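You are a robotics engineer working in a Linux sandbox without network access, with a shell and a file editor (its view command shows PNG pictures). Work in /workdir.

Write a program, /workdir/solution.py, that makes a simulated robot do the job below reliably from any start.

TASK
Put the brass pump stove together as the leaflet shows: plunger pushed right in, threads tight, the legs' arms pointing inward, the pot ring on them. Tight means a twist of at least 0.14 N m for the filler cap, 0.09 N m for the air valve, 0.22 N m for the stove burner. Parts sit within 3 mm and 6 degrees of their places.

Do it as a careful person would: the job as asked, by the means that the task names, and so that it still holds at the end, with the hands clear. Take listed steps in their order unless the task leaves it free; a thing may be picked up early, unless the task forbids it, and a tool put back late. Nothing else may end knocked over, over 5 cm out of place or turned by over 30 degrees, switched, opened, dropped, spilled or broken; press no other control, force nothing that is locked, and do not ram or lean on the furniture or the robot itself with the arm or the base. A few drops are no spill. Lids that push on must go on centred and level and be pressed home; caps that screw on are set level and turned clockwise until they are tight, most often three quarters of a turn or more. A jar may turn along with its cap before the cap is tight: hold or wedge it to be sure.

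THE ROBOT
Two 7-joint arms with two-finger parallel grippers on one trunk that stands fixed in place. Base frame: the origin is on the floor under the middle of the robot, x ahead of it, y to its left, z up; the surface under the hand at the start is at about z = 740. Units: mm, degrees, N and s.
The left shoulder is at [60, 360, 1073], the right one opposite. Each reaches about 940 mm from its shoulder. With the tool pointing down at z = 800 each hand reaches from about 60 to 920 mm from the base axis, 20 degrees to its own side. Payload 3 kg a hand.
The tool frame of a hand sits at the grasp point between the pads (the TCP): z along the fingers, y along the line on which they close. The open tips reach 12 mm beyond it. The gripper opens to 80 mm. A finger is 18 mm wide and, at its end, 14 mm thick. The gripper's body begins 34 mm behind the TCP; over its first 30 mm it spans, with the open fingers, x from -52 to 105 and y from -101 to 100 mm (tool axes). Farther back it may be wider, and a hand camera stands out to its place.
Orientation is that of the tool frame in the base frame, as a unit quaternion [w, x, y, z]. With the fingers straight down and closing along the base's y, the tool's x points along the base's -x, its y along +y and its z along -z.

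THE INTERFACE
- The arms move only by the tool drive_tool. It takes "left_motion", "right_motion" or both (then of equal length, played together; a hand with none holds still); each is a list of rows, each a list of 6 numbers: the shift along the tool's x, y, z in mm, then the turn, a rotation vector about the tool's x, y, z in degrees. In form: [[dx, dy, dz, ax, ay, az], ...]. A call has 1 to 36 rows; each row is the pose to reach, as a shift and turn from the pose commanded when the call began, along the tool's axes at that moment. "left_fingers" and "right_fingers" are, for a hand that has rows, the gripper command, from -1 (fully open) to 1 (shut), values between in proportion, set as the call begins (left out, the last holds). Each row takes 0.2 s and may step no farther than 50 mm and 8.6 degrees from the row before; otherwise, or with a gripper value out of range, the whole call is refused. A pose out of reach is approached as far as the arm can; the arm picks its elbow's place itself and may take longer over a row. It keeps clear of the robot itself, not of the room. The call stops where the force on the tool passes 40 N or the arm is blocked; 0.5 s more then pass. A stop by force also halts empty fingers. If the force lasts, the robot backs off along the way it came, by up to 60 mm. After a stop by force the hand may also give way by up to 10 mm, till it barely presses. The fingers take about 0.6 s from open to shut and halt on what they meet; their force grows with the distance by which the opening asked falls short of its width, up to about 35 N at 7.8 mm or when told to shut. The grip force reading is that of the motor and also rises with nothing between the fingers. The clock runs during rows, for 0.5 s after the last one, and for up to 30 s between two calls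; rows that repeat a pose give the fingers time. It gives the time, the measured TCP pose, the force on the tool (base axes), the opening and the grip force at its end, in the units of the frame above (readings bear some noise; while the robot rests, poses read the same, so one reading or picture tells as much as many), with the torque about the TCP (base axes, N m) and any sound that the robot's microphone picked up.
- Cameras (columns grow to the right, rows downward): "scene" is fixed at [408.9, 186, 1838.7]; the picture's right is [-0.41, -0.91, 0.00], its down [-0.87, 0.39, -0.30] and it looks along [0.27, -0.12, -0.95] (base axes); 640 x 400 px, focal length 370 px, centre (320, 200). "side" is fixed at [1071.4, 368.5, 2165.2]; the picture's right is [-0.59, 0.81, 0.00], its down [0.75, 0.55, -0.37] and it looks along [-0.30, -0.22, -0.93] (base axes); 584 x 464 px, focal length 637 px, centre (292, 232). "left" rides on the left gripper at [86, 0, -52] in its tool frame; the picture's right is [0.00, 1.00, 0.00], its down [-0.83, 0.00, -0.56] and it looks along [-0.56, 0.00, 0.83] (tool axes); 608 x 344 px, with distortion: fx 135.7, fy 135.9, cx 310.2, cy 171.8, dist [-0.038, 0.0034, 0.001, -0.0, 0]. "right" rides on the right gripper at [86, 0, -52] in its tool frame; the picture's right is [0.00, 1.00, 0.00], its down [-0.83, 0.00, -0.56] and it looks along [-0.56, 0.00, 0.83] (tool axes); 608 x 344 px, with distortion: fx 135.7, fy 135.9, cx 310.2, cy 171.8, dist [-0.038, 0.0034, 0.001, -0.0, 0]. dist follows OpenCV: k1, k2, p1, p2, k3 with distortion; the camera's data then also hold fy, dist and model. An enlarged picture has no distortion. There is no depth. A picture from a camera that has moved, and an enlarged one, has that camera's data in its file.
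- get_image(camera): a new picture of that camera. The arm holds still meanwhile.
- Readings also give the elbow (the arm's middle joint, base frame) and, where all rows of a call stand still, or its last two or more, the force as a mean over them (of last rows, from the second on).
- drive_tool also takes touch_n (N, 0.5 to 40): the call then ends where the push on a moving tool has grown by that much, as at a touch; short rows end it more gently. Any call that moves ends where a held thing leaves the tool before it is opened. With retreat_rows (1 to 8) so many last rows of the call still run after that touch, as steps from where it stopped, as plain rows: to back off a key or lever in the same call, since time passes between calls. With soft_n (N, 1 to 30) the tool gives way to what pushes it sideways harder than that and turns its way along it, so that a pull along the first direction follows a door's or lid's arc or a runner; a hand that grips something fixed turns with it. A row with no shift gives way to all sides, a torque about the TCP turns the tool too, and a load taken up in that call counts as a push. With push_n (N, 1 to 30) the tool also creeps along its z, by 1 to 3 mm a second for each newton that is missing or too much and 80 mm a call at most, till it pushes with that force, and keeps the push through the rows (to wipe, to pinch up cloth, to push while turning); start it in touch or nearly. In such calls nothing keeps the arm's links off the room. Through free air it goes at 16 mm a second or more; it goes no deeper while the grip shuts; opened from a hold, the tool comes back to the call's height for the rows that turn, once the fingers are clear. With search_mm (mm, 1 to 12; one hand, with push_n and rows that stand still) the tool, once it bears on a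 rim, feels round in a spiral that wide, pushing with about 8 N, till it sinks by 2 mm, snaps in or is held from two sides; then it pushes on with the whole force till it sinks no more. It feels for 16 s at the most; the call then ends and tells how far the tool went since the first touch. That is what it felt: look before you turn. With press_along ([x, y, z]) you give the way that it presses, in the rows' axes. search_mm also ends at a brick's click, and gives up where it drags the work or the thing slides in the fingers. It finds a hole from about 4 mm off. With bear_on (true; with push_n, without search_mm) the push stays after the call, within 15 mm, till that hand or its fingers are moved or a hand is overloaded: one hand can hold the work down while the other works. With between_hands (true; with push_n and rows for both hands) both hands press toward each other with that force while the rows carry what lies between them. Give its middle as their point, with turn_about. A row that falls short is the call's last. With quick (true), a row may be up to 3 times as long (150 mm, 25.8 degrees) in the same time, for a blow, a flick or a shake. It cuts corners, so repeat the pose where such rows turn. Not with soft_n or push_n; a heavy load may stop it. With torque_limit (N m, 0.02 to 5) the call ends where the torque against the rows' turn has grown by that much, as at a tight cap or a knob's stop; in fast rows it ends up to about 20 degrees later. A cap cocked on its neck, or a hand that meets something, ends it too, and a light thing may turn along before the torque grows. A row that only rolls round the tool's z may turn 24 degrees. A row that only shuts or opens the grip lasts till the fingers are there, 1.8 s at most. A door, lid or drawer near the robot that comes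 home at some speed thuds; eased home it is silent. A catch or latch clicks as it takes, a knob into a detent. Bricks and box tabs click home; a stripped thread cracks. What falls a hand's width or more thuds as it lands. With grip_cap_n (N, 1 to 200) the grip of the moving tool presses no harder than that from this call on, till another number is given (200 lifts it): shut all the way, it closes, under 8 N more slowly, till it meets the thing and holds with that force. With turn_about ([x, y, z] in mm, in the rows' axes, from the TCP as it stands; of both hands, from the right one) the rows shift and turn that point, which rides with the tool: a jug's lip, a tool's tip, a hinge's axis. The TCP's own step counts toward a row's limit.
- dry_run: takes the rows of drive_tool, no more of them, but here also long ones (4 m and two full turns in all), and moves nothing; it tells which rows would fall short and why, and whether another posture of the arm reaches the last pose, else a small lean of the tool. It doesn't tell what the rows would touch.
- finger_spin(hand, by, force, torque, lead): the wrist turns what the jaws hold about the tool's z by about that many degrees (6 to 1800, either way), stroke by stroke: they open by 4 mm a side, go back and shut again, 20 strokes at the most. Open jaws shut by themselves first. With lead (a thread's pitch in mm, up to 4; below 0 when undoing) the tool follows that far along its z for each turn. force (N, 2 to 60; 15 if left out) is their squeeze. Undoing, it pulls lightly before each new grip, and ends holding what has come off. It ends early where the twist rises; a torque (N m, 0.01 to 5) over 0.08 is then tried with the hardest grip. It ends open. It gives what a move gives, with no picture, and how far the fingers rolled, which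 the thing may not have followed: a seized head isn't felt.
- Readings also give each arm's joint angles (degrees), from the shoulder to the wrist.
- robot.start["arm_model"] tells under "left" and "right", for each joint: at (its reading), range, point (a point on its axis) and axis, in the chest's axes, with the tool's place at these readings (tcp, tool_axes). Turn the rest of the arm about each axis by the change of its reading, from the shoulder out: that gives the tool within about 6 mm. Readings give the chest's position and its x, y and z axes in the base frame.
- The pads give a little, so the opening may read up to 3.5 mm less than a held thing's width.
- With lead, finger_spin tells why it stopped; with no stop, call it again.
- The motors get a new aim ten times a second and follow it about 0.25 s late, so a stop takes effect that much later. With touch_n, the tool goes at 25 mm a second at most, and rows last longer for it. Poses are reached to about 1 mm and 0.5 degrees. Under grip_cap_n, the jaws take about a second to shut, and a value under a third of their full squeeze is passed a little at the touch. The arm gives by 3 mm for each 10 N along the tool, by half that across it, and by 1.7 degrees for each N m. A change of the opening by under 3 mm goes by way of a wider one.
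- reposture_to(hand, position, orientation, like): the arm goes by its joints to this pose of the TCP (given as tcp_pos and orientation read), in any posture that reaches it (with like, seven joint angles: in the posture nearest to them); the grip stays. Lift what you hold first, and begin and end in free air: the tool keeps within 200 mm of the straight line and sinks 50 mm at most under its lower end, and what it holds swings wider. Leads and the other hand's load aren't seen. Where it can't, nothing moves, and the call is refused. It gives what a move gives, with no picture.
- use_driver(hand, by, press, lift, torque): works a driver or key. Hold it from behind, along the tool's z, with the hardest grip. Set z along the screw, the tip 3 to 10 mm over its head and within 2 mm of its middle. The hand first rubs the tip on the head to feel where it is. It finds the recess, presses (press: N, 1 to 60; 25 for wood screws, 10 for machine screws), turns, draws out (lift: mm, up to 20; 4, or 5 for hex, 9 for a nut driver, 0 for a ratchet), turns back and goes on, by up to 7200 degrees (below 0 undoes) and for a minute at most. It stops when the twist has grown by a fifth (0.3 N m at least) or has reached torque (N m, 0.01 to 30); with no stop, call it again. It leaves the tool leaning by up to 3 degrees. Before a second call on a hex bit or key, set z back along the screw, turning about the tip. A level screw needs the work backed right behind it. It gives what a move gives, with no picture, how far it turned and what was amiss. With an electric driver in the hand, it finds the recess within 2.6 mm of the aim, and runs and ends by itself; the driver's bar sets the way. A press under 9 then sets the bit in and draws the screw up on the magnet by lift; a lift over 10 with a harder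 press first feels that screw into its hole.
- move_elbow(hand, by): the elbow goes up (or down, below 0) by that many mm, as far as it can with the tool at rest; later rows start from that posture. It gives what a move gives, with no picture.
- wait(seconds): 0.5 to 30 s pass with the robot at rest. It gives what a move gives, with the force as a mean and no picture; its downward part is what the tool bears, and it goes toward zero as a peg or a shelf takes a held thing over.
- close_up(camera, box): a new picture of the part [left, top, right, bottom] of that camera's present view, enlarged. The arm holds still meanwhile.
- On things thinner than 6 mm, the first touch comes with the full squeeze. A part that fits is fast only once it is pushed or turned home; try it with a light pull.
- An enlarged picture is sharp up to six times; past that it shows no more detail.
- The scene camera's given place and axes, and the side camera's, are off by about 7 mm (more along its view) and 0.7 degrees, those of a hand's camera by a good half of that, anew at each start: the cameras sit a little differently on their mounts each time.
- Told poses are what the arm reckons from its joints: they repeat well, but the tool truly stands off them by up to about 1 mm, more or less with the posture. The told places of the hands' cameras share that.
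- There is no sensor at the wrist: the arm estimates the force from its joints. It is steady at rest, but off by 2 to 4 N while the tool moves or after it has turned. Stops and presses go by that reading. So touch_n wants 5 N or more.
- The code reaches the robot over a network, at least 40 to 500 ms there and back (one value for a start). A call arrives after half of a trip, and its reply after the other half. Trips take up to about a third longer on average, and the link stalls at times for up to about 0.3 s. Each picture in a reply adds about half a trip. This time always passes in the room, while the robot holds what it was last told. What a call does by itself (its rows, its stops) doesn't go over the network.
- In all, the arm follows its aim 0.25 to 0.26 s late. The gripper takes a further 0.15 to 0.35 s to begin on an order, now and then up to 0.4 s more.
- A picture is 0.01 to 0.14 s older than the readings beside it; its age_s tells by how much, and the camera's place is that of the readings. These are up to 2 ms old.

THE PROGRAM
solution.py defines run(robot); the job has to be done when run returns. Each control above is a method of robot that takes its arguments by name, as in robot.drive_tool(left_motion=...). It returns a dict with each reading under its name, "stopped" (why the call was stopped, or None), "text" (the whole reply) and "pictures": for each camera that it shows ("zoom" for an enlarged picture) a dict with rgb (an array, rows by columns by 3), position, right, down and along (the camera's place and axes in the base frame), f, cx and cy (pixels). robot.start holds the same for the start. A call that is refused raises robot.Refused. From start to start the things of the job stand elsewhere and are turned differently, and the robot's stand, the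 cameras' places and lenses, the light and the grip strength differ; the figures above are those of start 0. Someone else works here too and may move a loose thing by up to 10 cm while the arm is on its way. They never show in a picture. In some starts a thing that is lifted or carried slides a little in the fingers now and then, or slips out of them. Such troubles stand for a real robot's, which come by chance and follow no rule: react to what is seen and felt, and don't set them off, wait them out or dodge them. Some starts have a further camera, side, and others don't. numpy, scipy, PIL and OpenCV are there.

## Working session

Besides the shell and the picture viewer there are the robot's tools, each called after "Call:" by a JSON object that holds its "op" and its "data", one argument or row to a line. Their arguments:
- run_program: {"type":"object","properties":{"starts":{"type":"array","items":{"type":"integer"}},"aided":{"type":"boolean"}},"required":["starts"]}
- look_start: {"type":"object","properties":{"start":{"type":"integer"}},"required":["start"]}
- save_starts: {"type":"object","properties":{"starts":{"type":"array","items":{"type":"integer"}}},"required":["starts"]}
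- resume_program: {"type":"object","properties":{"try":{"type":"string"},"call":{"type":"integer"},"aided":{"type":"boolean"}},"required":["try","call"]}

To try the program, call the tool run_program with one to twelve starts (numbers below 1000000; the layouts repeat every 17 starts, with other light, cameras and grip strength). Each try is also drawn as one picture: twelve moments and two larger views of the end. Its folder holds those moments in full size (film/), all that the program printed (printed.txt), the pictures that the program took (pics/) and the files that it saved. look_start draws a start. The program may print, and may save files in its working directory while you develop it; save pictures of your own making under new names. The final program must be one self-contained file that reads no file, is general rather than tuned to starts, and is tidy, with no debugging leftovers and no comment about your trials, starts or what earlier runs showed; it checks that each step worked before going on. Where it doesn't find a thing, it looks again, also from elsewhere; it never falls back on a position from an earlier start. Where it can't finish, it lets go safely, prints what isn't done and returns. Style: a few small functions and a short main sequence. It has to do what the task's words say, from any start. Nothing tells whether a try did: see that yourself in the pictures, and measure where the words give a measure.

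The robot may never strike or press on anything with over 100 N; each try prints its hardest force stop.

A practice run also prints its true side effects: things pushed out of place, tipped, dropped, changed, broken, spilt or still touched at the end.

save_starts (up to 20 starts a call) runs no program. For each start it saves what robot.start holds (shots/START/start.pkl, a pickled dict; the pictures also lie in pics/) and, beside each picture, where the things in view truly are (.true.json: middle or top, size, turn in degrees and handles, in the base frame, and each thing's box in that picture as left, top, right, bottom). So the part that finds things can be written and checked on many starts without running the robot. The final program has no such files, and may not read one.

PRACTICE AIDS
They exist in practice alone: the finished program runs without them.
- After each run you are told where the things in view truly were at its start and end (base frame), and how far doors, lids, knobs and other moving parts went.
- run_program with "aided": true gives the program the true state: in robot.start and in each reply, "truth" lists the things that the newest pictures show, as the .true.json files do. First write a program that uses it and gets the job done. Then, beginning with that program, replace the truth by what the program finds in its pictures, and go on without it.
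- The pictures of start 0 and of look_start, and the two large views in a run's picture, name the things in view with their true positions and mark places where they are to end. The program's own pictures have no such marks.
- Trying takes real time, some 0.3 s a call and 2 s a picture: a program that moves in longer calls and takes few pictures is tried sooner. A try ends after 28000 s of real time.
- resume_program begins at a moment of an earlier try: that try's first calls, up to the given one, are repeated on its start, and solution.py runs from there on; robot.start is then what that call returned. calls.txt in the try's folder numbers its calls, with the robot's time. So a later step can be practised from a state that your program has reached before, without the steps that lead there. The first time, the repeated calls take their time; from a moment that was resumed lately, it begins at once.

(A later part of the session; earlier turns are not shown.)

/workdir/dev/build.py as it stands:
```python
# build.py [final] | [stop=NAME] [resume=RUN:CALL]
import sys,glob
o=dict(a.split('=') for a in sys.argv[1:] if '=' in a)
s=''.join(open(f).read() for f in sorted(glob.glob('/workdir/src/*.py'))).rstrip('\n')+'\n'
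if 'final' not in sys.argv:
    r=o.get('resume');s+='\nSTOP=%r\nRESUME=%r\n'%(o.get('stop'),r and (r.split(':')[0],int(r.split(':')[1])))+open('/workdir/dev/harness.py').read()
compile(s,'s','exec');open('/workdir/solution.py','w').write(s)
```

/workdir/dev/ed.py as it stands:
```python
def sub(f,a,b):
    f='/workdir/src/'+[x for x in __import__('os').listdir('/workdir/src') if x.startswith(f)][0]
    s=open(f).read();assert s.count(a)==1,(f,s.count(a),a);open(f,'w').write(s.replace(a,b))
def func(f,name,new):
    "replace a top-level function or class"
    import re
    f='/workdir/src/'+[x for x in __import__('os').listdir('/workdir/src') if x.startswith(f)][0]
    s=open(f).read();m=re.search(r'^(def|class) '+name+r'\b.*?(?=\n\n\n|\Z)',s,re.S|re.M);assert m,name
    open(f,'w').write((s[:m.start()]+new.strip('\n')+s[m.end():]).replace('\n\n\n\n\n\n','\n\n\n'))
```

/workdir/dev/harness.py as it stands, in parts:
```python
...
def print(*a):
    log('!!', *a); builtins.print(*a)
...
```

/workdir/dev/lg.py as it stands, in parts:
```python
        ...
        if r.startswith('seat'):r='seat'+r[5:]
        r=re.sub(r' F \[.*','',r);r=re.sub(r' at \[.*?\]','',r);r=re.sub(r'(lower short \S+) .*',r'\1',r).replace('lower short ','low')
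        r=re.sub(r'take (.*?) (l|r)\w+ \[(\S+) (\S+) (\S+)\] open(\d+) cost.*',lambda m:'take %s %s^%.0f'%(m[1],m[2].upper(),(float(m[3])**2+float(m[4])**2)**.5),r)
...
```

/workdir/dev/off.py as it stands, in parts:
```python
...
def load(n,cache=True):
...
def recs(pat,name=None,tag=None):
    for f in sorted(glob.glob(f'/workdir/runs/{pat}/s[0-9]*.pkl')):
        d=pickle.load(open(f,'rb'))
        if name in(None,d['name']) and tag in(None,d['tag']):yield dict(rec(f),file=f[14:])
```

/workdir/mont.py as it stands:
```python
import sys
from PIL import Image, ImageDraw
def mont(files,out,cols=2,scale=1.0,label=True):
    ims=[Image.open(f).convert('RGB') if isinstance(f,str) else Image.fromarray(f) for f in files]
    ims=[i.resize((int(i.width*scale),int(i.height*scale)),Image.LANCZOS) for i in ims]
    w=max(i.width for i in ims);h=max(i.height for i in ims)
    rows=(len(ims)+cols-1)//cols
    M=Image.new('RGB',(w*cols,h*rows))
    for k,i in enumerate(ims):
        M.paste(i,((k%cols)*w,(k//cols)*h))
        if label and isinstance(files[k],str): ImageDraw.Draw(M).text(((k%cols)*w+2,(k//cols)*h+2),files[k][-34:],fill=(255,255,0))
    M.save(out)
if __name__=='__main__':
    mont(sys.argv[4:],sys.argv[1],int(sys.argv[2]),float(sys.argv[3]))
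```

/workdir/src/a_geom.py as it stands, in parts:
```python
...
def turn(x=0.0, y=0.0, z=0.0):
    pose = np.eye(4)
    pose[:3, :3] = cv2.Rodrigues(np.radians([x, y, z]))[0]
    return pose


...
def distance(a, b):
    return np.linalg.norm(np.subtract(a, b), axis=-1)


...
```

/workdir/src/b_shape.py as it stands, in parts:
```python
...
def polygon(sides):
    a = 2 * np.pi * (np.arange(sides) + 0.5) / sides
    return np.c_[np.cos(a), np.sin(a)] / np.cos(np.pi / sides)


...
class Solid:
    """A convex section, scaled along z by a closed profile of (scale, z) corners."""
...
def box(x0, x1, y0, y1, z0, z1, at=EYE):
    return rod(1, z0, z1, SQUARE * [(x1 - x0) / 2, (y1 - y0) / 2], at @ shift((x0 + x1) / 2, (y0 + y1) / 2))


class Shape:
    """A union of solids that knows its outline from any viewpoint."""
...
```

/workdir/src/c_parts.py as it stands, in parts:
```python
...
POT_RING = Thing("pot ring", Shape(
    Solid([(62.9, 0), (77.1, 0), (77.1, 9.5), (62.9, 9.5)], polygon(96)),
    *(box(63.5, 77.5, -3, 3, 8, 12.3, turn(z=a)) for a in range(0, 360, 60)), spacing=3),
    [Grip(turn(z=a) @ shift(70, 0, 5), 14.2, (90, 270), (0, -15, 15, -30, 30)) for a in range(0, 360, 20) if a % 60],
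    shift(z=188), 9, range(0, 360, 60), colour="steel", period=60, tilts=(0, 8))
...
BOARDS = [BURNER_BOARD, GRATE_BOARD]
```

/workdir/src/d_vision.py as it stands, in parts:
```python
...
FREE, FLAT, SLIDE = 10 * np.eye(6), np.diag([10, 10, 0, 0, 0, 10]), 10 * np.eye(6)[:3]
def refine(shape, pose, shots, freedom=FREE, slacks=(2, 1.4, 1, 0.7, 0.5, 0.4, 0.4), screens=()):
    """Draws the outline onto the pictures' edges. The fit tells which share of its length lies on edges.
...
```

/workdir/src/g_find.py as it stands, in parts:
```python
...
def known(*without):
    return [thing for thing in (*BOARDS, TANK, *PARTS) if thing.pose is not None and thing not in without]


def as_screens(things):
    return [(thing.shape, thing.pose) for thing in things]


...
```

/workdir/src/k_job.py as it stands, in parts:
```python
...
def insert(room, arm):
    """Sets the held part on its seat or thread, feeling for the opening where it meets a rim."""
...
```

View /workdir/v/a.png

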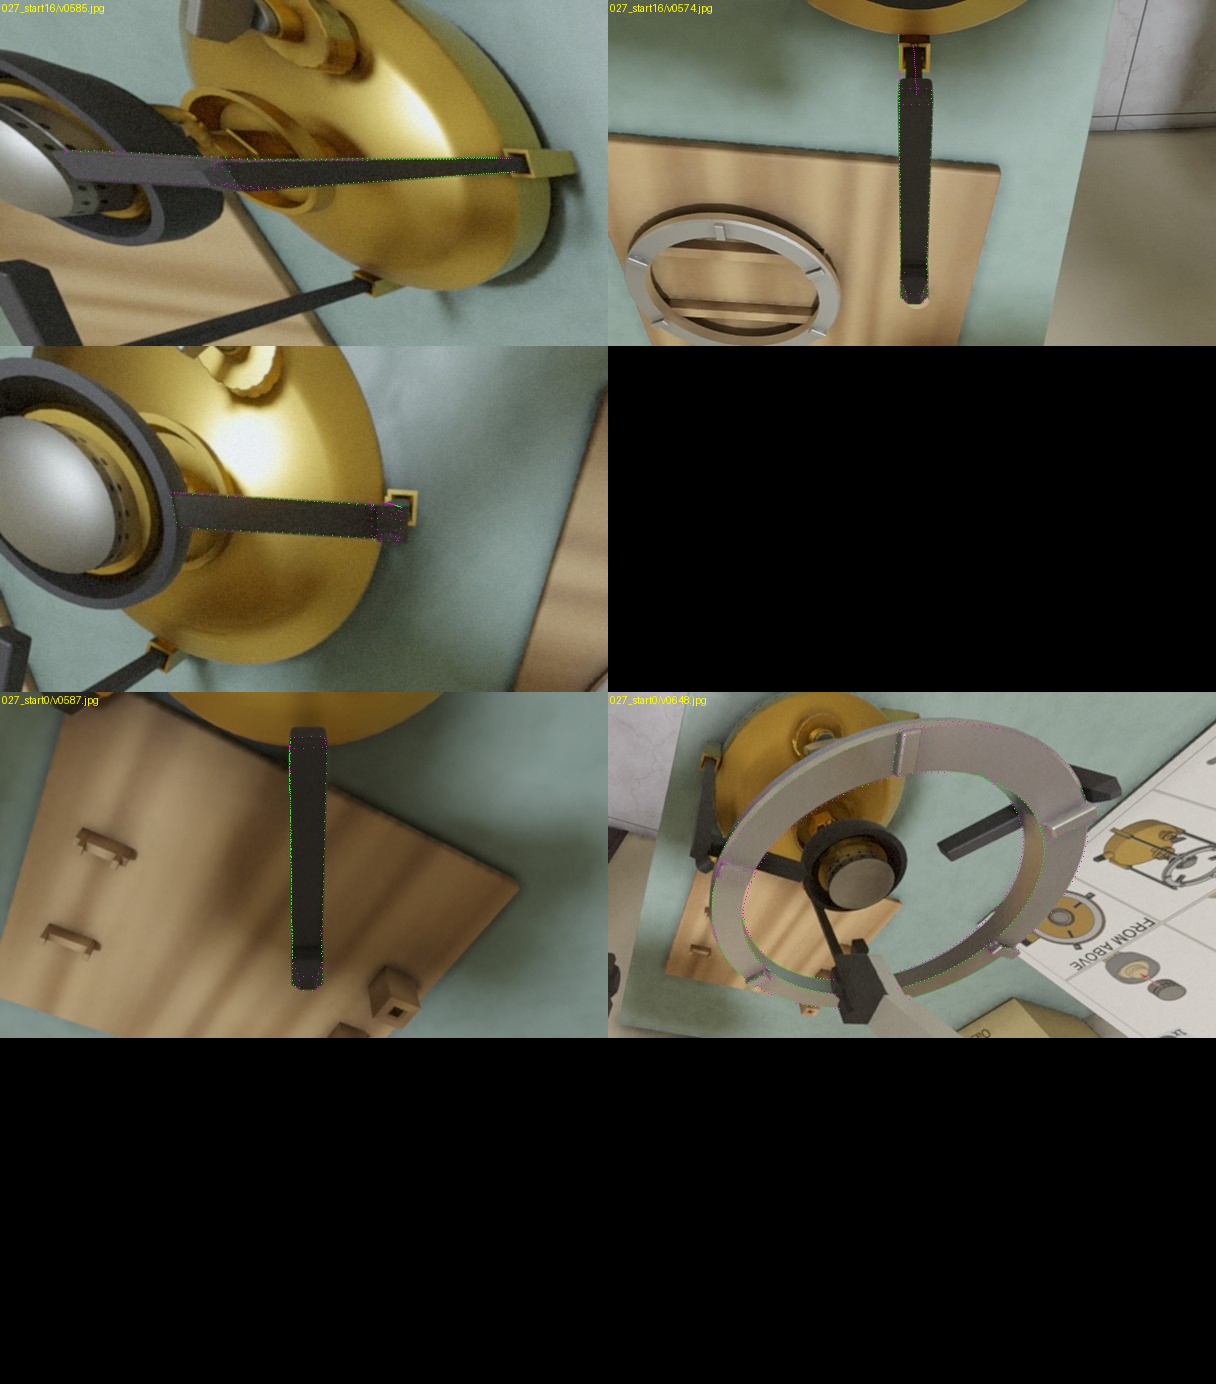

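```bash
cd /workdir; cat dev/fittank.py dev/fitm.py | head -80; python - <<'EOF'
import pickle,glob,json
last=None
for f in sorted(glob.glob('/workdir/runs/027_start0/s*.pkl')):
    d=pickle.load(open(f,'rb'))
    for t in d['truth']:
        if t['name']=='stove burner' and int(f[-8:-4])<400:
            if t['centre']!=last: print();print(t['centre'],t['tilt'],end=' ')
            print(f[-8:-4],end=' ');last=t['centre']
EOF
ls runs/027_start0/film; python dev/lg.py 027_start0 89 160 -a | cut -c1-170
```

```text
from off import *
cv2.setNumThreads(1)
D=[(d['shots'],TANK.pose,as_screens(t for t in known(TANK,*BOARDS) if distance(t.middle,TANK.middle)<160)) for k,d in enumerate(recs(sys.argv[1],'tank')) if k%int(sys.argv[2])==0]
p=dict(R=81.2,zb=6,z1=51.5,r2=80,z2=54.1,z3=68,z4=79,rr=8.55,rs=3.5,rn=9.2,zn=88,dn=55.9,rt=11.1,lt=108,ds=89.7,ws=6.8,zs=58,wi=4.1,wc=5.5)
def make(R,zb,z1,r2,z2,z3,z4,rr,rs,rn,zn,dn,rt,lt,ds,ws,zs,wi,wc):
    return Shape(Solid([(0,zb),(R-3,zb),(R-.9,zb+.9),(R,zb+3),(R,z1),(r2,z2),(62,z3),(30,z4),(0,82)],polygon(96)),
    Solid([(0,75),(rr,75),(rr,100),(rs,100),(rs,116),(0,116)],SLIM),rod(rn,60,zn,SLIM,turn(z=-120)@shift(dn)),
    Solid([(0,70),(rt,70),(rt,lt),(10,lt),(8,lt-2),(8,75),(0,75)],SLIM,shift(z=35)@turn(y=90)),
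    *(Solid([(0,0),(ws,0),(ws,zs),(wc,zs),(wi,zs-1.4),(wi,16),(0,16)],SQUARE,turn(z=a)@shift(ds)) for a in(60,180,300)),spacing=3)
def score(p):
    sh=make(**p);return np.mean([refine(sh,T,S,FLAT,(1,.6,.4,.4),sc).share for S,T,sc in D])
p.update(z1=52.5,z2=55.6,z3=69.4);best=score(p);print(len(D),best)
for step in(.4,.2):
    for k in p:
        for sg in(1,-1):
            moved=False
            while (s:=score(q:={**p,k:round(p[k]+sg*step,2)}))>best+2e-4:best,p,moved=s,q,True
            if moved:break
    print(round(best,3),p,flush=True)
from models import *
import time
np.set_printoptions(suppress=True,linewidth=200,precision=2)
N=dict(cap='filler cap',valve='air valve',dish='spirit dish',ring='flame ring',spreader='flame spreader',burner='stove burner',plunger='pump plunger',leg='stove leg',pot='pot ring',tank='brass stove tank')
D={s:pickle.load(open(f'/workdir/runs/005_start{s}/cal.pkl','rb')) for s in(15,12,16)}
D[11]=pickle.load(open(f'/workdir/runs/004_start11/cal.pkl','rb'))
def tpose(n,t,sh):
    c=(sh.low+sh.high)/2
    R=turn(z=t['yaw'])
    if n=='plunger':R=R@turn(x=-90)
    elif n=='leg':R=R@turn(y=-2)
    elif t['tilt']==180:R=R@turn(x=180)
    return shift(*t['centre'])@R@shift(*-c)
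def fitparams(n,cases,iters=4,fix=()):
    f,d,sp=M[n];d0=dict(d);K=[k for k in d if k not in fix]
    for it in range(iters):
        sh=make(n);sl=[1,.6,.4,.3,.3,.3][it]
        Jp=[]
        for k in K:
            for e in(-1e-7,1e-7):
                P=np.concatenate([s.edges(sp) for s in f(**{**d,k:d[k]+e})])
                if len(P)==len(sh.pieces):break
            Jp.append((P[:,0]-sh.pieces[:,0])/e)
        Jp=np.stack(Jp,1);tree=cKDTree(sh.pieces[:,0]);H=np.eye(len(K))*.3;g=np.array([d0[k]-d[k] for k in K])*.3
        for c in cases:
            c[0]=refine(sh,c[0],c[1],slacks=(sl,)*3).pose;A=[];b=[];nv=len(c[1])
            for v,s in enumerate(c[1]):
                ax=s.pose[:3,:2];T=refine(sh,c[0],[s],SLIDE,(sl,sl)).pose;off=ax.T@(T[:3,3]-c[0][:3,3]);T=shift(*ax@off)@c[0]
                pts,px,nn,dd,w=s.trace(sh,T)
                if len(px)<5:continue
                sc=s.scale(apply(T,sh.middle));dist,m=s.nearest_edges(px,nn,dd,max(.9,sl*sc))
                bs=np.einsum("nkj,nj->nk",s.project(pts[:,None]+.1*np.eye(3))-px[:,None],nn)*10
                i=tree.query(apply(inv(T),pts))[1];V=np.zeros((len(px),2*nv));V[:,2*v:2*v+2]=bs@ax
                W=np.sqrt(w*m)/sc
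                A.append(np.c_[np.einsum('nkj,nj->nk',Jp[i],bs@T[:3,:3]),bs,np.radians(np.cross(pts-T[:3,3],bs)),V]*W[:,None]);b.append((dist+bs@ax@off)*W)
            A=np.concatenate(A);b=np.concatenate(b);HH=A.T@A+np.diag(np.r_[np.zeros(len(K)),[1e-3]*6,[1]*2*nv]);gg=A.T@b;k=len(K)
            S=HH[:k,k:]@np.linalg.inv(HH[k:,k:]);H+=HH[:k,:k]-S@HH[k:,:k];g+=gg[:k]-S@gg[k:]
        for k,x in zip(K,np.linalg.solve(H,g)):d[k]+=x
    print(n,', '.join(f'{k}={v:.2f}' for k,v in d.items()))
if __name__=='__main__':
  ims=[]
  for n in sys.argv[1:]:
    t0=time.time();sh=make(n);t1=time.time();cases=[]
    for s,L in D.items():
        P=[p for p in L if p['tag'] in(N[n],n)]
        ts=[t for p in P for t in p['truth'] if t['name']==N[n]]
        if not ts or ts[0]['tilt'] in(7,9) or (s==12 and n in('cap','valve')):continue
        S=[Shot(p,p['T']) for p in P];T=tpose(n,ts[-1],sh);t2=time.time()
        F=refine(sh,T,S);print(n,s,round(F.share,2),apply(F.pose,sh.middle)-apply(T,sh.middle),as_row(F.pose@inv(T))[3:],'t %.2f %.2f'%(t1-t0,time.time()-t2));cases.append([F.pose,S])
    fitparams(n,cases);sh=make(n);print('  ',[round(refine(sh,*c).share,2) for c in cases])
    s=cases[-1][1][1];ims.append(draw(s,[(sh,refine(sh,cases[-1][0],[s],SLIDE).pose)]))
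  mont(ims,'/workdir/v/a.png',3)

[598.0, 10.0, 774.0] 0 0057 0061 0066 0070 0075 0080 0085 0089 0092 
[656.0, 155.0, 804.0] 0 0097 
[655.0, 157.0, 774.0] 0 0106 0110 0115 0124 0128 0142 0146 0151 0152 0158 0159 0162 0165 0171 0177 0183 0189 0195 0201 0207 0219 0232 0244 0256 0271 0272 0276 0281 0282 0288 0289 0293 0296 0302 0308 0314 0320 0326 0332 0347 0348 0351 0356 0358 0365 0366 0369 0374 0375 0381 0382 
[632.0, 39.0, 760.0] 72 0386 
[633.0, 39.0, 760.0] 72 0393 0399 00_0s.png
01_33s.png
02_75s.png
03_153s.png
04_207s.png
05_318s.png
06_396s.png
07_552s.png
08_682s.png
09_936s.png
10_1097s.png
11_1238s.png
== 027_start0
  #89 inspect valve True sh 0.65/0.63/0.24 [709.8 50.9 753.8] tilt0 yaw109 d1 ERR[-0.2 -0.1 -0.2] tilt 0/0 yaw-0.1
#89 172s PLACE_TANK TANK
  #89 take burner left [0 0 -29.7] at [0 0 59.] open56 cost0.2
  #92 sight burner sh 0.64/0.64 d [0.4 -0.5 0] [0 0 0] ERR[0.3 -0.6 -0.1] tilt 0/0
  #94 width 38.9
  #97 sight_load burner sh 0.58/0.58 d [0 -0.4 0.9] [0 -0.3 0] ERR[0.3 0.3 0.9] tilt 0/0
  #99 touch8
  #99 lower short 0.6 [0.4 0.4 -29.7] F [0.0, -0.3, 0.0]
  #106 inspect burner True sh 0.64/0.64/0.19 [655.1 157.1 773.9] tilt0 yaw0 d1 ERR[0.1 0.1 -0.1] tilt 0/0
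  #106 take dish right [0 0 29.9] at [0 0 12.6] open64 cost0.3
  #110 sight dish sh 0.69/0.69 d [0.1 0.1 0] [0 0 -0.1] ERR[-0.2 0.4 0] tilt 0/0
  #112 width 46.4
  #115 sight_load dish sh 0.65/0.65 d [0.1 -0.7 0.9] [0 0.6 0] ERR[-1.2 -0.3 1.4] tilt 0/0
  #117 touch9
  #117 lower short 0.7 [-0.1 -0.7 -14.8] F [-0.2, -0.1, -0.4]
  #124 inspect dish True sh 0.73/0.72/0.62 [720.4 -484.7 746.] tilt0 yaw-0 d1 ERR[-0.6 0.3 0] tilt 0/0
  #124 take tank left [-14.2 -19.4 -36.2] at [-1.3 -0.7 96.7] open33 cost7.5
  #128 sight tank sh 0.55/0.55 d [0.5 0 0] [0 0 -0.1] ERR[0.7 0.5 0] tilt 0/0 yaw-0.3
  #130 width 17.7
  #134 lower short 0.9 [-24.4 -0.3 -89.8] F [0.2, -3.0, -4.3]
  #142 inspect tank True sh 0.56/0.56/0.56 [679.6 -81.2 798.] tilt0 yaw-123 d1 ERR[-0.4 0.1 0] tilt 0/0 yaw0.2
#142 321s CAP
  #142 take cap left [-22.1 6.2 80.2] at [-0.1 0.4 12.6] open46 cost2.5
  #146 sight cap sh 0.60/0.60 d [0 -0.2 0] [0 0 0] ERR[-0.4 -0.3 0.5] tilt 29/28
  #148 width 29.1
  #151 sight_load cap sh 0.60/0.60 d [0 -0.2 0.2] [0.5 0.5 0] ERR[0.3 -0.4 0.1] tilt 1/1
  #152 sight tank sh 0.56/0.56 d [0.5 -0.2 0] [0 0 0] ERR[0.1 -0.1 0] tilt 0/0 yaw0.3
  #154 touch11
  #154 lower short 4.3 [-3.6 -5.5 -32.7] F [1.6, -0.4, 0.4]
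  #158 sight tank sh 0.59/0.59 d [0.3 -0.1 0] [0 0 0.1] ERR[0.5 -0.3 0] tilt 0/0 yaw0.4
  #159 check_seat cap sh 0.49/0.49 d [0 0 0.4] [0.1 0.3 0] ERR[0.8 0.1 0.2] tilt 0/0
  #159 seat [4.7 0.1 0.4]
```

```bash
cd /workdir; grep -E "^(37[89]|38[0-9]) " runs/027_start0/trace.txt | cut -c1-170; sed -n 381,388p runs/027_start0/calls.txt | cut -c1-200; cat /tmp/t6a.txt; cat > dev/fitpot.py <<'EOF'
from off import *
cv2.setNumThreads(1)
D=[(d['shots'],POT_RING.pose,as_screens(t for t in known(POT_RING,*BOARDS) if distance(t.middle,POT_RING.middle)<160),d['tag']) for k,d in enumerate(recs(sys.argv[1],'pot ring'))]
p=dict(ri=62.9,ro=77.1,h=9.5,n0=63.5,n1=77.5,w=3,zn=12.3,z0=8,c=0.01)
def make(ri,ro,h,n0,n1,w,zn,z0,c,N=96,ph=0):
    sec=polygon(N)
    return Shape(Solid([(ri,0),(ro,0),(ro,h),(ri,h)],sec,turn(z=ph)),*(box(n0,n1,-w,w,z0,zn,turn(z=a)) for a in range(0,360,60)),spacing=3)
def score(p,show=False):
    sh=make(**p);s=[refine(sh,T,S,FREE,(1,.6,.4,.4),sc).share for S,T,sc,_ in D]
    if show:print([(d[3],round(x,2)) for d,x in zip(D,s)])
    return np.mean(s)
best=score(p,1);print(len(D),best)
for N in(12,16,18,20,24,30,32,36):print(N,[round(score(dict(p,N=N,ph=ph,ri=62.9*(1+np.cos(np.pi/N))/2,ro=77.1*(1+np.cos(np.pi/N))/2)),3) for ph in(0,180/N)])
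for step in(.5,.2):
    for k in p:
        for sg in(1,-1):
            moved=False
            while (s:=score(q:={**p,k:round(p[k]+sg*step,2)}))>best+2e-4:best,p,moved=s,q,True
            if moved:break
    print(round(best,3),p,flush=True)
score(p,1)
EOF
cd dev; OMP_NUM_THREADS=1 python fitpot.py '027*' | sed 's/np.float64//g'
```

```text
378 drive_tool [ 572  350 1120] [  1  -8   0 120   0  68   1] [  99  359 1397] [680 -81 852] [24 38  0 97 -1 45 -3] [ 297 -254 1271]
379 drive_tool [ 572  350 1120] [  1  -8   0 120   0  68   1] [  99  359 1397] [679 -81 898] [24 34  0 97 -1 49 -3] [ 283 -261 1290]
380 drive_tool [ 572  350 1120] [  1  -8   0 120   0  68   1] [  99  359 1397] [680 -81 898] [24 34  0 97 -1 49 -3] [ 283 -260 1290]
383 drive_tool [ 572  350 1120] [  1  -8   0 120   0  68   1] [  99  359 1397] [680 -81 898] [24 34  0 97 -1 49 -3] [ 283 -260 1290]
384 drive_tool [ 572  350 1119] [  1  -8   0 120   0  68   1] [  99  359 1397] [ 570 -350 1119] [ 11  -8 -10 121  -1  67   2] [  96 -367 1397]
385 drive_tool [655 157 844] [ 12  32   7 110  -6  39   8] [ 289  300 1298] [ 570 -351 1119] [ 11  -8 -10 121  -1  67   2] [  97 -367 1397]
387 drive_tool [655 157 844] [ 12  32   7 110  -6  39   8] [ 289  300 1298] [ 571 -351 1119] [ 11  -8 -10 121  -1  67   2] [  97 -367 1397]
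388 drive_tool [655 157 889] [ 12  27   7 110  -5  44   7] [ 270  305 1317] [ 571 -351 1118] [ 11  -8 -10 121  -1  67   2] [  97 -367 1397]
389 drive_tool [ 572  350 1121] [  1  -8   0 120   0  68   1] [  97  359 1397] [ 570 -351 1118] [ 11  -8 -10 121  -1  67   2] [  97 -367 1397]
381 718.5 s close_up
382 719.1 s close_up
383 721.5 s drive_tool
384 725.0 s drive_tool
385 728.6 s drive_tool
386 728.8 s close_up
387 730.1 s drive_tool
388 732.0 s drive_tool
[('inspect', (0.64)), ('sight', (0.51)), ('sight_load', (0.38)), ('check_seat', (0.41)), ('inspect', (0.63)), ('sight', (0.5)), ('sight_load', (0.36)), ('check_seat', (0.4)), ('inspect', (0.6)), ('sight', (0.47)), ('inspect', (0.6)), ('sight', (0.49)), ('sight_load', (0.36)), ('check_seat', (0.38)), ('inspect', (0.67)), ('sight', (0.52)), ('sight_load', (0.4)), ('check_seat', (0.43))]
18 0.48595451644142607
12 [(0.323), (0.342)]
16 [(0.401), (0.403)]
18 [(0.423), (0.422)]
20 [(0.436), (0.437)]
24 [(0.453), (0.456)]
30 [(0.468), (0.468)]
32 [(0.472), (0.47)]
36 [(0.473), (0.476)]
0.549 {'ri': 63.4, 'ro': 77.1, 'h': 9.0, 'n0': 64.5, 'n1': 77.0, 'w': 2.5, 'zn': 12.8, 'z0': 8.5, 'c': 0.01}
0.562 {'ri': 63.2, 'ro': 76.9, 'h': 9.0, 'n0': 64.1, 'n1': 77.0, 'w': 2.5, 'zn': 12.8, 'z0': 8.7, 'c': 0.01}
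[('inspect', (0.64)), ('sight', (0.59)), ('sight_load', (0.48)), ('check_seat', (0.55)), ('inspect', (0.6)), ('sight', (0.58)), ('sight_load', (0.53)), ('check_seat', (0.57)), ('inspect', (0.56)), ('sight', (0.58)), ('inspect', (0.57)), ('sight', (0.58)), ('sight_load', (0.37)), ('check_seat', (0.46)), ('inspect', (0.7)), ('sight', (0.63)), ('sight_load', (0.58)), ('check_seat', (0.55))]
```

```bash
cd /workdir; cat > /tmp/e.py <<'EOF'
import sys;sys.path.insert(0,'/workdir/dev')
from ed import *
sub('c','''Solid([(62.9, 0), (77.1, 0), (77.1, 9.5), (62.9, 9.5)], polygon(96)),
    *(box(63.5, 77.5, -3, 3, 8, 12.3, turn(z=a))''','''Solid([(63.1, 0), (76.9, 0), (76.9, 9), (63.1, 9)], polygon(96)),
    *(box(64, 77, -2.5, 2.5, 8.7, 12.8, turn(z=a))''')
EOF
python /tmp/e.py
cat /tmp/t6a.txt; python dev/build.py
```

```text
11 cpu38 sim525 tank:L>(660,20,-90) cap:L valv:L^29>^29 plun:R dish:L burn:R^5>^6 ring:R TROUBLE no hand can get at the flame spreader
```

Call:
{"op": "run_program", "data": {
  "starts": [2,3,4,7,12],
  "aided": true
}}

```text
start 2: the program ran to its end; ended at 442 s after 251 calls; force stops 0; side effects: ps grate is still touched; picture: runs/028_start2/film.png
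truly, at the start (base frame, mm): brass stove tank middle [776.0, 10.0, 798.0], turned 86.0 degrees; pump plunger middle [663.0, -333.0, 773.0], turned -170.0 degrees; spirit dish middle [603.0, 270.0, 746.0], turned 17.0 degrees; flame ring middle [741.0, -314.0, 761.0], turned -80.0 degrees; flame spreader middle [901.0, -246.0, 748.0], turned 51.0 degrees; stove leg middle [830.0, -279.0, 838.0], turned 10.0 degrees; stove leg middle [840.0, -338.0, 838.0], turned 10.0 degrees; stove leg middle [850.0, -397.0, 838.0], turned 10.0 degrees; pot ring middle [810.0, 280.0, 768.0], turned -90.0 degrees; filler cap middle [676.0, 445.0, 751.0], turned -17.0 degrees; air valve middle [921.0, 236.0, 754.0], turned -84.0 degrees; stove burner middle [627.0, 12.0, 774.0], turned 105.0 degrees; grate board middle [765.0, 280.0, 752.0], turned -90.0 degrees; burner board middle [755.0, -311.0, 761.0], turned -80.0 degrees
truly, at the end (base frame, mm): brass stove tank middle [661.0, -26.0, 798.0], turned -88.0 degrees; pump plunger middle [663.0, -333.0, 773.0], turned -170.0 degrees; spirit dish middle [603.0, 270.0, 746.0], turned 17.0 degrees; flame ring middle [741.0, -314.0, 761.0], turned -80.0 degrees; flame spreader middle [901.0, -246.0, 748.0], turned 51.0 degrees; stove leg middle [830.0, -279.0, 838.0], turned 10.0 degrees; stove leg middle [840.0, -338.0, 838.0], turned 10.0 degrees; stove leg middle [850.0, -397.0, 838.0], turned 10.0 degrees; pot ring middle [573.0, 420.0, 1113.0], turned -54.0 degrees; filler cap middle [612.0, 6.0, 830.0], turned -104.0 degrees; air valve middle [921.0, 236.0, 754.0], turned -84.0 degrees; stove burner middle [736.0, -484.0, 774.0], turned 60.0 degrees; burner board middle [755.0, -311.0, 761.0], turned -80.0 degrees; grate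 board middle [765.0, 280.0, 752.0], turned -90.0 degrees
Trouble: the pot ring is not where it was thought to be.
Trouble: the pot ring is not where it was thought to be.
Trouble: the pot ring is not where it was thought to be.
Trouble: the pot ring is not where it was thought to be.
Trouble: the pot ring is not where it was thought to be.

start 3: the program ran to its end; ended at 1212 s after 615 calls; force stops 0; side effects: ps leg1 is still touched; picture: runs/028_start3/film.png
truly, at the start (base frame, mm): brass stove tank middle [811.0, 85.0, 798.0], turned 16.0 degrees; pump plunger middle [651.0, -206.0, 773.0], turned -180.0 degrees; spirit dish middle [589.0, 448.0, 746.0], turned 162.0 degrees; flame ring middle [739.0, -217.0, 761.0], turned -1.0 degrees; flame spreader middle [687.0, -360.0, 748.0], turned 146.0 degrees; stove leg middle [824.0, -180.0, 838.0], turned 0.0 degrees; stove leg middle [824.0, -240.0, 838.0], turned 0.0 degrees; stove leg middle [824.0, -300.0, 838.0], turned 0.0 degrees; pot ring middle [823.0, 357.0, 768.0], turned -87.0 degrees; filler cap middle [889.0, 226.0, 757.0], turned -2.0 degrees; air valve middle [568.0, 380.0, 754.0], turned 116.0 degrees; stove burner middle [794.0, -373.0, 774.0], turned 145.0 degrees; burner board middle [745.0, -200.0, 761.0], turned -90.0 degrees; grate board middle [778.0, 354.0, 752.0], turned -87.0 degrees
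truly, at the end (base frame, mm): brass stove tank middle [662.0, 55.0, 798.0], turned -90.0 degrees; pump plunger middle [661.0, -23.0, 775.0], turned 179.0 degrees; spirit dish middle [662.0, 61.0, 846.0], turned 116.0 degrees; flame ring middle [662.0, 61.0, 898.0], turned 105.0 degrees; flame spreader middle [662.0, 60.0, 911.0], turned 116.0 degrees; stove leg middle [717.0, 26.0, 850.0], turned -30.0 degrees; stove leg middle [509.0, -350.0, 1068.0], turned 0.0 degrees; stove leg middle [824.0, -300.0, 838.0], turned 0.0 degrees; pot ring middle [823.0, 357.0, 768.0], turned -87.0 degrees; filler cap middle [613.0, 89.0, 830.0], turned -62.0 degrees; air valve middle [613.0, 89.0, 847.0], turned 150.0 degrees; stove burner middle [662.0, 60.0, 877.0], turned 100.0 degrees; grate board middle [778.0, 354.0, 752.0], turned -87.0 degrees; burner board middle [745.0, -200.0, 761.0], turned -90.0 degrees
Trouble: the leg 1 sits 2.7 mm and 1 degrees off its place.
Trouble: the leg 2 cannot be brought anywhere as it is held.
Trouble: the leg 2 cannot be brought anywhere as it is held.
Trouble: the leg 2 cannot be brought anywhere as it is held.
Trouble: the leg 2 cannot be brought anywhere as it is held.
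Trouble: the leg 2 cannot be brought anywhere as it is held.

start 4: the program ran to its end; ended at 875 s after 578 calls; force stops 0; side effects: none; picture: runs/028_start4/film.png
truly, at the start (base frame, mm): brass stove tank middle [701.0, 39.0, 798.0], turned 138.0 degrees; pump plunger middle [651.0, -255.0, 773.0], turned -180.0 degrees; spirit dish middle [645.0, 437.0, 758.0], turned 170.0 degrees; flame ring middle [730.0, -250.0, 761.0], turned -90.0 degrees; flame spreader middle [600.0, -160.0, 755.0], turned -70.0 degrees; stove leg middle [824.0, -230.0, 838.0], turned 0.0 degrees; stove leg middle [824.0, -290.0, 838.0], turned 0.0 degrees; stove leg middle [824.0, -350.0, 838.0], turned 0.0 degrees; pot ring middle [799.0, 352.0, 768.0], turned -92.0 degrees; filler cap middle [803.0, 233.0, 763.0], turned 133.0 degrees; air valve middle [921.0, 293.0, 754.0], turned 151.0 degrees; stove burner middle [877.0, -149.0, 786.0], turned -157.0 degrees; burner board middle [745.0, -250.0, 761.0], turned -90.0 degrees
truly, at the end (base frame, mm): brass stove tank middle [661.0, 12.0, 798.0], turned -87.0 degrees; pump plunger middle [651.0, -255.0, 773.0], turned -180.0 degrees; spirit dish middle [645.0, 437.0, 758.0], turned 170.0 degrees; flame ring middle [730.0, -250.0, 761.0], turned -90.0 degrees; flame spreader middle [600.0, -160.0, 755.0], turned -70.0 degrees; stove leg middle [824.0, -230.0, 838.0], turned 0.0 degrees; stove leg middle [824.0, -290.0, 838.0], turned 0.0 degrees; stove leg middle [824.0, -350.0, 838.0], turned 0.0 degrees; pot ring middle [799.0, 352.0, 768.0], turned -92.0 degrees; filler cap middle [611.0, 43.0, 830.0], turned 166.0 degrees; air valve middle [651.0, 74.0, 817.0], turned -174.0 degrees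; stove burner middle [877.0, -149.0, 786.0], turned -157.0 degrees; grate board middle [754.0, 354.0, 752.0], turned -92.0 degrees; burner board middle [745.0, -250.0, 761.0], turned -90.0 degrees
Trouble: the air valve is not where it was thought to be.
Trouble: there is no free way for the left arm.
Trouble: there is no free way for the left arm.
Trouble: there is no free way for the left arm.
Trouble: there is no free way for the left arm.

start 7: the program ran to its end; ended at 5637 s after 3150 calls; force stops 0; side effects: none; picture: runs/028_start7/film.png
truly, at the start (base frame, mm): brass stove tank middle [865.0, 10.0, 798.0], turned -90.0 degrees; pump plunger middle [649.0, -307.0, 773.0], turned -178.0 degrees; spirit dish middle [633.0, 99.0, 746.0], turned 39.0 degrees; flame ring middle [728.0, -299.0, 761.0], turned -88.0 degrees; flame spreader middle [660.0, -77.0, 748.0], turned 142.0 degrees; stove leg middle [822.0, -276.0, 838.0], turned 2.0 degrees; stove leg middle [823.0, -336.0, 838.0], turned 2.0 degrees; stove leg middle [825.0, -396.0, 838.0], turned 2.0 degrees; pot ring middle [799.0, 288.0, 768.0], turned -90.0 degrees; filler cap middle [760.0, 155.0, 757.0], turned 71.0 degrees; air valve middle [572.0, 221.0, 754.0], turned 66.0 degrees; stove burner middle [733.0, -97.0, 774.0], turned -152.0 degrees; grate board middle [754.0, 288.0, 752.0], turned -90.0 degrees; burner board middle [743.0, -298.0, 761.0], turned -88.0 degrees
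truly, at the end (base frame, mm): brass stove tank middle [657.0, -47.0, 798.0], turned -89.0 degrees; pump plunger middle [659.0, -125.0, 775.0], turned -179.0 degrees; spirit dish middle [656.0, -42.0, 846.0], turned -50.0 degrees; flame ring middle [656.0, -41.0, 898.0], turned -53.0 degrees; flame spreader middle [656.0, -41.0, 911.0], turned 173.0 degrees; stove leg middle [714.0, -74.0, 850.0], turned -29.0 degrees; stove leg middle [691.0, -139.0, 795.0], turned 0.0 degrees; stove leg middle [825.0, -396.0, 838.0], turned 2.0 degrees; pot ring middle [799.0, 288.0, 768.0], turned -90.0 degrees; filler cap middle [607.0, -14.0, 830.0], turned 32.0 degrees; air valve middle [607.0, -14.0, 847.0], turned 151.0 degrees; stove burner middle [657.0, -41.0, 877.0], turned -175.0 degrees; burner board middle [743.0, -298.0, 761.0], turned -88.0 degrees; grate board middle [754.0, 288.0, 752.0], turned -90.0 degrees
Trouble: the filler cap does not get tight.
Trouble: the filler cap does not get tight.
Trouble: the filler cap does not get tight.
Trouble: the filler cap does not get tight.
Trouble: the leg 2 has slipped out of the fingers.
Trouble: there is no free way for the left arm.
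Trouble: there is no free way for the left arm.
Trouble: there is no free way for the left arm.
Trouble: there is no free way for the left arm.
Trouble: there is no free way for the left arm.
Trouble: there is no free way for the left arm.
Trouble: there is no free way for the left arm.
Trouble: there is no free way for the left arm.
Trouble: there is no free way for the left arm.

start 12: the program ran to its end; ended at 3093 s after 1309 calls; force stops 0; side effects: ps leg1 on the floor; picture: runs/028_start12/film.png
truly, at the start (base frame, mm): brass stove tank middle [790.0, -69.0, 798.0], turned 179.0 degrees; pump plunger middle [651.0, -306.0, 773.0], turned -180.0 degrees; spirit dish middle [638.0, -40.0, 746.0], turned 133.0 degrees; flame ring middle [721.0, -214.0, 761.0], turned -161.0 degrees; flame spreader middle [713.0, -451.0, 748.0], turned 118.0 degrees; stove leg middle [824.0, -280.0, 838.0], turned 0.0 degrees; stove leg middle [824.0, -340.0, 838.0], turned 0.0 degrees; stove leg middle [824.0, -400.0, 838.0], turned 0.0 degrees; pot ring middle [830.0, 156.0, 758.0], turned 165.0 degrees; filler cap middle [692.0, 447.0, 751.0], turned -60.0 degrees; air valve middle [704.0, 212.0, 766.0], turned -22.0 degrees; stove burner middle [635.0, -88.0, 774.0], turned -108.0 degrees; burner board middle [745.0, -300.0, 761.0], turned -90.0 degrees; grate board middle [761.0, 281.0, 752.0], turned -89.0 degrees
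truly, at the end (base frame, mm): brass stove tank middle [660.0, 15.0, 798.0], turned -59.0 degrees; pump plunger middle [700.0, -52.0, 775.0], turned -149.0 degrees; spirit dish middle [657.0, 19.0, 846.0], turned 75.0 degrees; flame ring middle [657.0, 20.0, 898.0], turned -147.0 degrees; flame spreader middle [657.0, 20.0, 911.0], turned 74.0 degrees; stove leg middle [722.0, 20.0, 850.0], turned 1.0 degrees; stove leg middle [664.0, 267.0, 3.0], turned 174.0 degrees; stove leg middle [824.0, -400.0, 838.0], turned 0.0 degrees; pot ring middle [830.0, 156.0, 758.0], turned 165.0 degrees; filler cap middle [601.0, 19.0, 830.0], turned -164.0 degrees; air valve middle [601.0, 19.0, 847.0], turned -29.0 degrees; stove burner middle [657.0, 20.0, 877.0], turned 22.0 degrees; burner board middle [745.0, -300.0, 761.0], turned -90.0 degrees; grate board middle [761.0, 281.0, 752.0], turned -89.0 degrees
Trouble: the burner is not where it was thought to be.
Trouble: the spirit dish has slipped out of the fingers.
Trouble: the pump plunger has slipped out of the fingers.
Trouble: the leg 2 is not where it was thought to be.
Trouble: the right arm was stopped on its way.
Trouble: there is no free way for the left arm.
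Trouble: there is no free way for the left arm.
Trouble: there is no free way for the left arm.
Trouble: there is no free way for the left arm.
Trouble: there is no free way for the left arm.
Trouble: there is no free way for the left arm.
Trouble: there is no free way for the left arm.
Trouble: there is no free way for the left arm.
```

```bash
cd /workdir; cat /tmp/t6a.txt; sed -i "s/^        r=re.sub(r' F /        r=re.sub(r'togo (\\\\S+) twist (\\\\S+) \\\\[(.*)\\\\]',lambda m:m[2]+'@'+m[3].split(' ')[-1][:-2],r)\n&/" dev/lg.py; python dev/lg.py '028_start2' | cut -c1-400; python dev/lg.py '028_start4' | cut -c1-400
```

```text
11 cpu38 sim525 tank:L>(660,20,-90) cap:L valv:L^29>^29 plun:R dish:L burn:R^5>^6 ring:R TROUBLE no hand can get at the flame spreader
14 cpu51 sim806 tank:L>(660,0,-90) cap:L^7>^24 valv:L plun:R dish:L boar:R (748,-386) burn:R^35>^35 boar:R (748,-266) ring:R spre:R^6>^90 spre:L^89 1:R^8>^6 2:R^8>^5 3:R^8>^5 pot:L>
9 cpu103 sim712 dish:L>(768,444,45) tank:R^23>^23(660,-20,-90) cap:L valv:L plun:R dish:L burn:R^13>^59 ring:R spre:R>^90>(720,-468,-81) spre:R>^89>(735,-499,-126) spre:R>^89>(736,-500,-126) spre:R TROUBLE no hand can get a good hold of the flame spreader
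15 cpu47 sim571 cap:L>(704,316,45) tank:L^11>^11(680,60,-75) cap:L valv:L plun:R dish:L burn:L ring:R TROUBLE no hand can get at the flame spreader
== 028_start2
#89 147s PLACE_TANK TANK; take burner R^0; low-0.5; take tank L^12; low0.7
#126 253s CAP; take cap L^0; low4.3; seat[4.7 0.3 0.6]; 0.00@-102; 0.23@-104; 0.40@-104; 0.44@-104
  #232 sight tank sh 0.58/0.58 d [2.3 -1.5 0] [0 0 0.2] ERR[0.8 0.3 0] tilt 0/0 yaw0.4; seat[-0.3 0.2 0.3]
#233 404s VALVE; take pot ring L^0
  #241 sight_load pot ring sh 0.19/0.16 d [0 0 0] [0 0 0] ERR[-3.5 -3.6 0] tilt 0/0 yaw4.3
  #241 !! Trouble: the pot ring is not where it was thought to be.
  #243 sight_load pot ring sh 0.20/0.15 d [0 0 0] [0 0 0] ERR[-3.8 -2.8 0.2] tilt 0/0 yaw4.3
  #243 !! Trouble: the pot ring is not where it was thought to be.
  #245 sight_load pot ring sh 0.18/0.17 d [0 0 0] [0 0 0] ERR[-3.5 -3.4 -0.1] tilt 0/0 yaw4.7
  #245 !! Trouble: the pot ring is not where it was thought to be.
  #247 sight_load pot ring sh 0.19/0.14 d [0 0 0] [0 0 0] ERR[-3.7 -3.3 0.1] tilt 0/0 yaw4.8
  #247 !! Trouble: the pot ring is not where it was thought to be.
  #249 sight_load pot ring sh 0.20/0.14 d [0 0 0] [0 0 0] ERR[-3.2 -2.9 0] tilt 0/0 yaw4.3
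  #249 !! Trouble: the pot ring is not where it was thought to be.
#251 442s END CPU88 REAL501
== 028_start4
#89 142s PLACE_TANK TANK; take tank R^0; low3.6
#107 187s CAP; take cap L^0; low4.3; seat[4.2 0.3 0.6]; 0.00@169; 0.20@166; 0.20@166; 0.31@166
  #193 sight tank sh 0.64/0.64 d [2.2 -1.1 0] [0 0 0.2] ERR[0 0.1 0] tilt 0/0 yaw0.2; seat[-0.4 0 0.4]
#194 313s VALVE; take valve L^24
  #204 sight_load valve sh 0.58/0.61 d [2. -1.1 -6.5] [-4.6 -9.5 0] ERR[2.9 -0.8 -5.7] tilt 11/4 yaw0.2; low2.0
  #212 check_seat valve sh 0.20/0.10 d [0 0 0] [0 0 0] ERR[-40.1 -31.8 32.] tilt 0/89 yaw-32.8
  #212 !! Trouble: the valve is not where it was thought to be.
  #222 inspect valve False sh 0.18/0.00/0.00 [610.9 42.2 849.] tilt0 yaw-27 d0 ERR[-40.1 -31.8 32.] tilt 0/89 yaw-32.8
  #286 !! Trouble: there is no free way for the left arm.
  #296 inspect valve False sh 0.16/0.00/0.00 [610.9 42.2 849.] tilt0 yaw-27 d0 ERR[-40.1 -31.8 32.] tilt 0/89 yaw-32.8
  #359 !! Trouble: there is no free way for the left arm.
  #369 inspect valve False sh 0.17/0.00/0.00 [610.9 42.2 849.] tilt0 yaw-27 d0 ERR[-40.1 -31.8 32.] tilt 0/89 yaw-32.8
  #432 !! Trouble: there is no free way for the left arm.
  #442 inspect valve False sh 0.17/0.00/0.00 [610.9 42.2 849.] tilt0 yaw-27 d0 ERR[-40.1 -31.8 32.] tilt 0/89 yaw-32.8
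  #505 !! Trouble: there is no free way for the left arm.
  #509 inspect valve False sh 0.17/0.00/0.00 [610.9 42.2 849.] tilt0 yaw-27 d0 ERR[-40.1 -31.8 32.] tilt 0/89 yaw-32.8
  #576 inspect valve True sh 0.38/0.32/0.25 [838.6 417.2 757.3] tilt64 yaw-27 d17 ERR[187.6 343.2 -59.7] tilt 64/89 yaw-32.7
#578 875s END CPU175 REAL936
```

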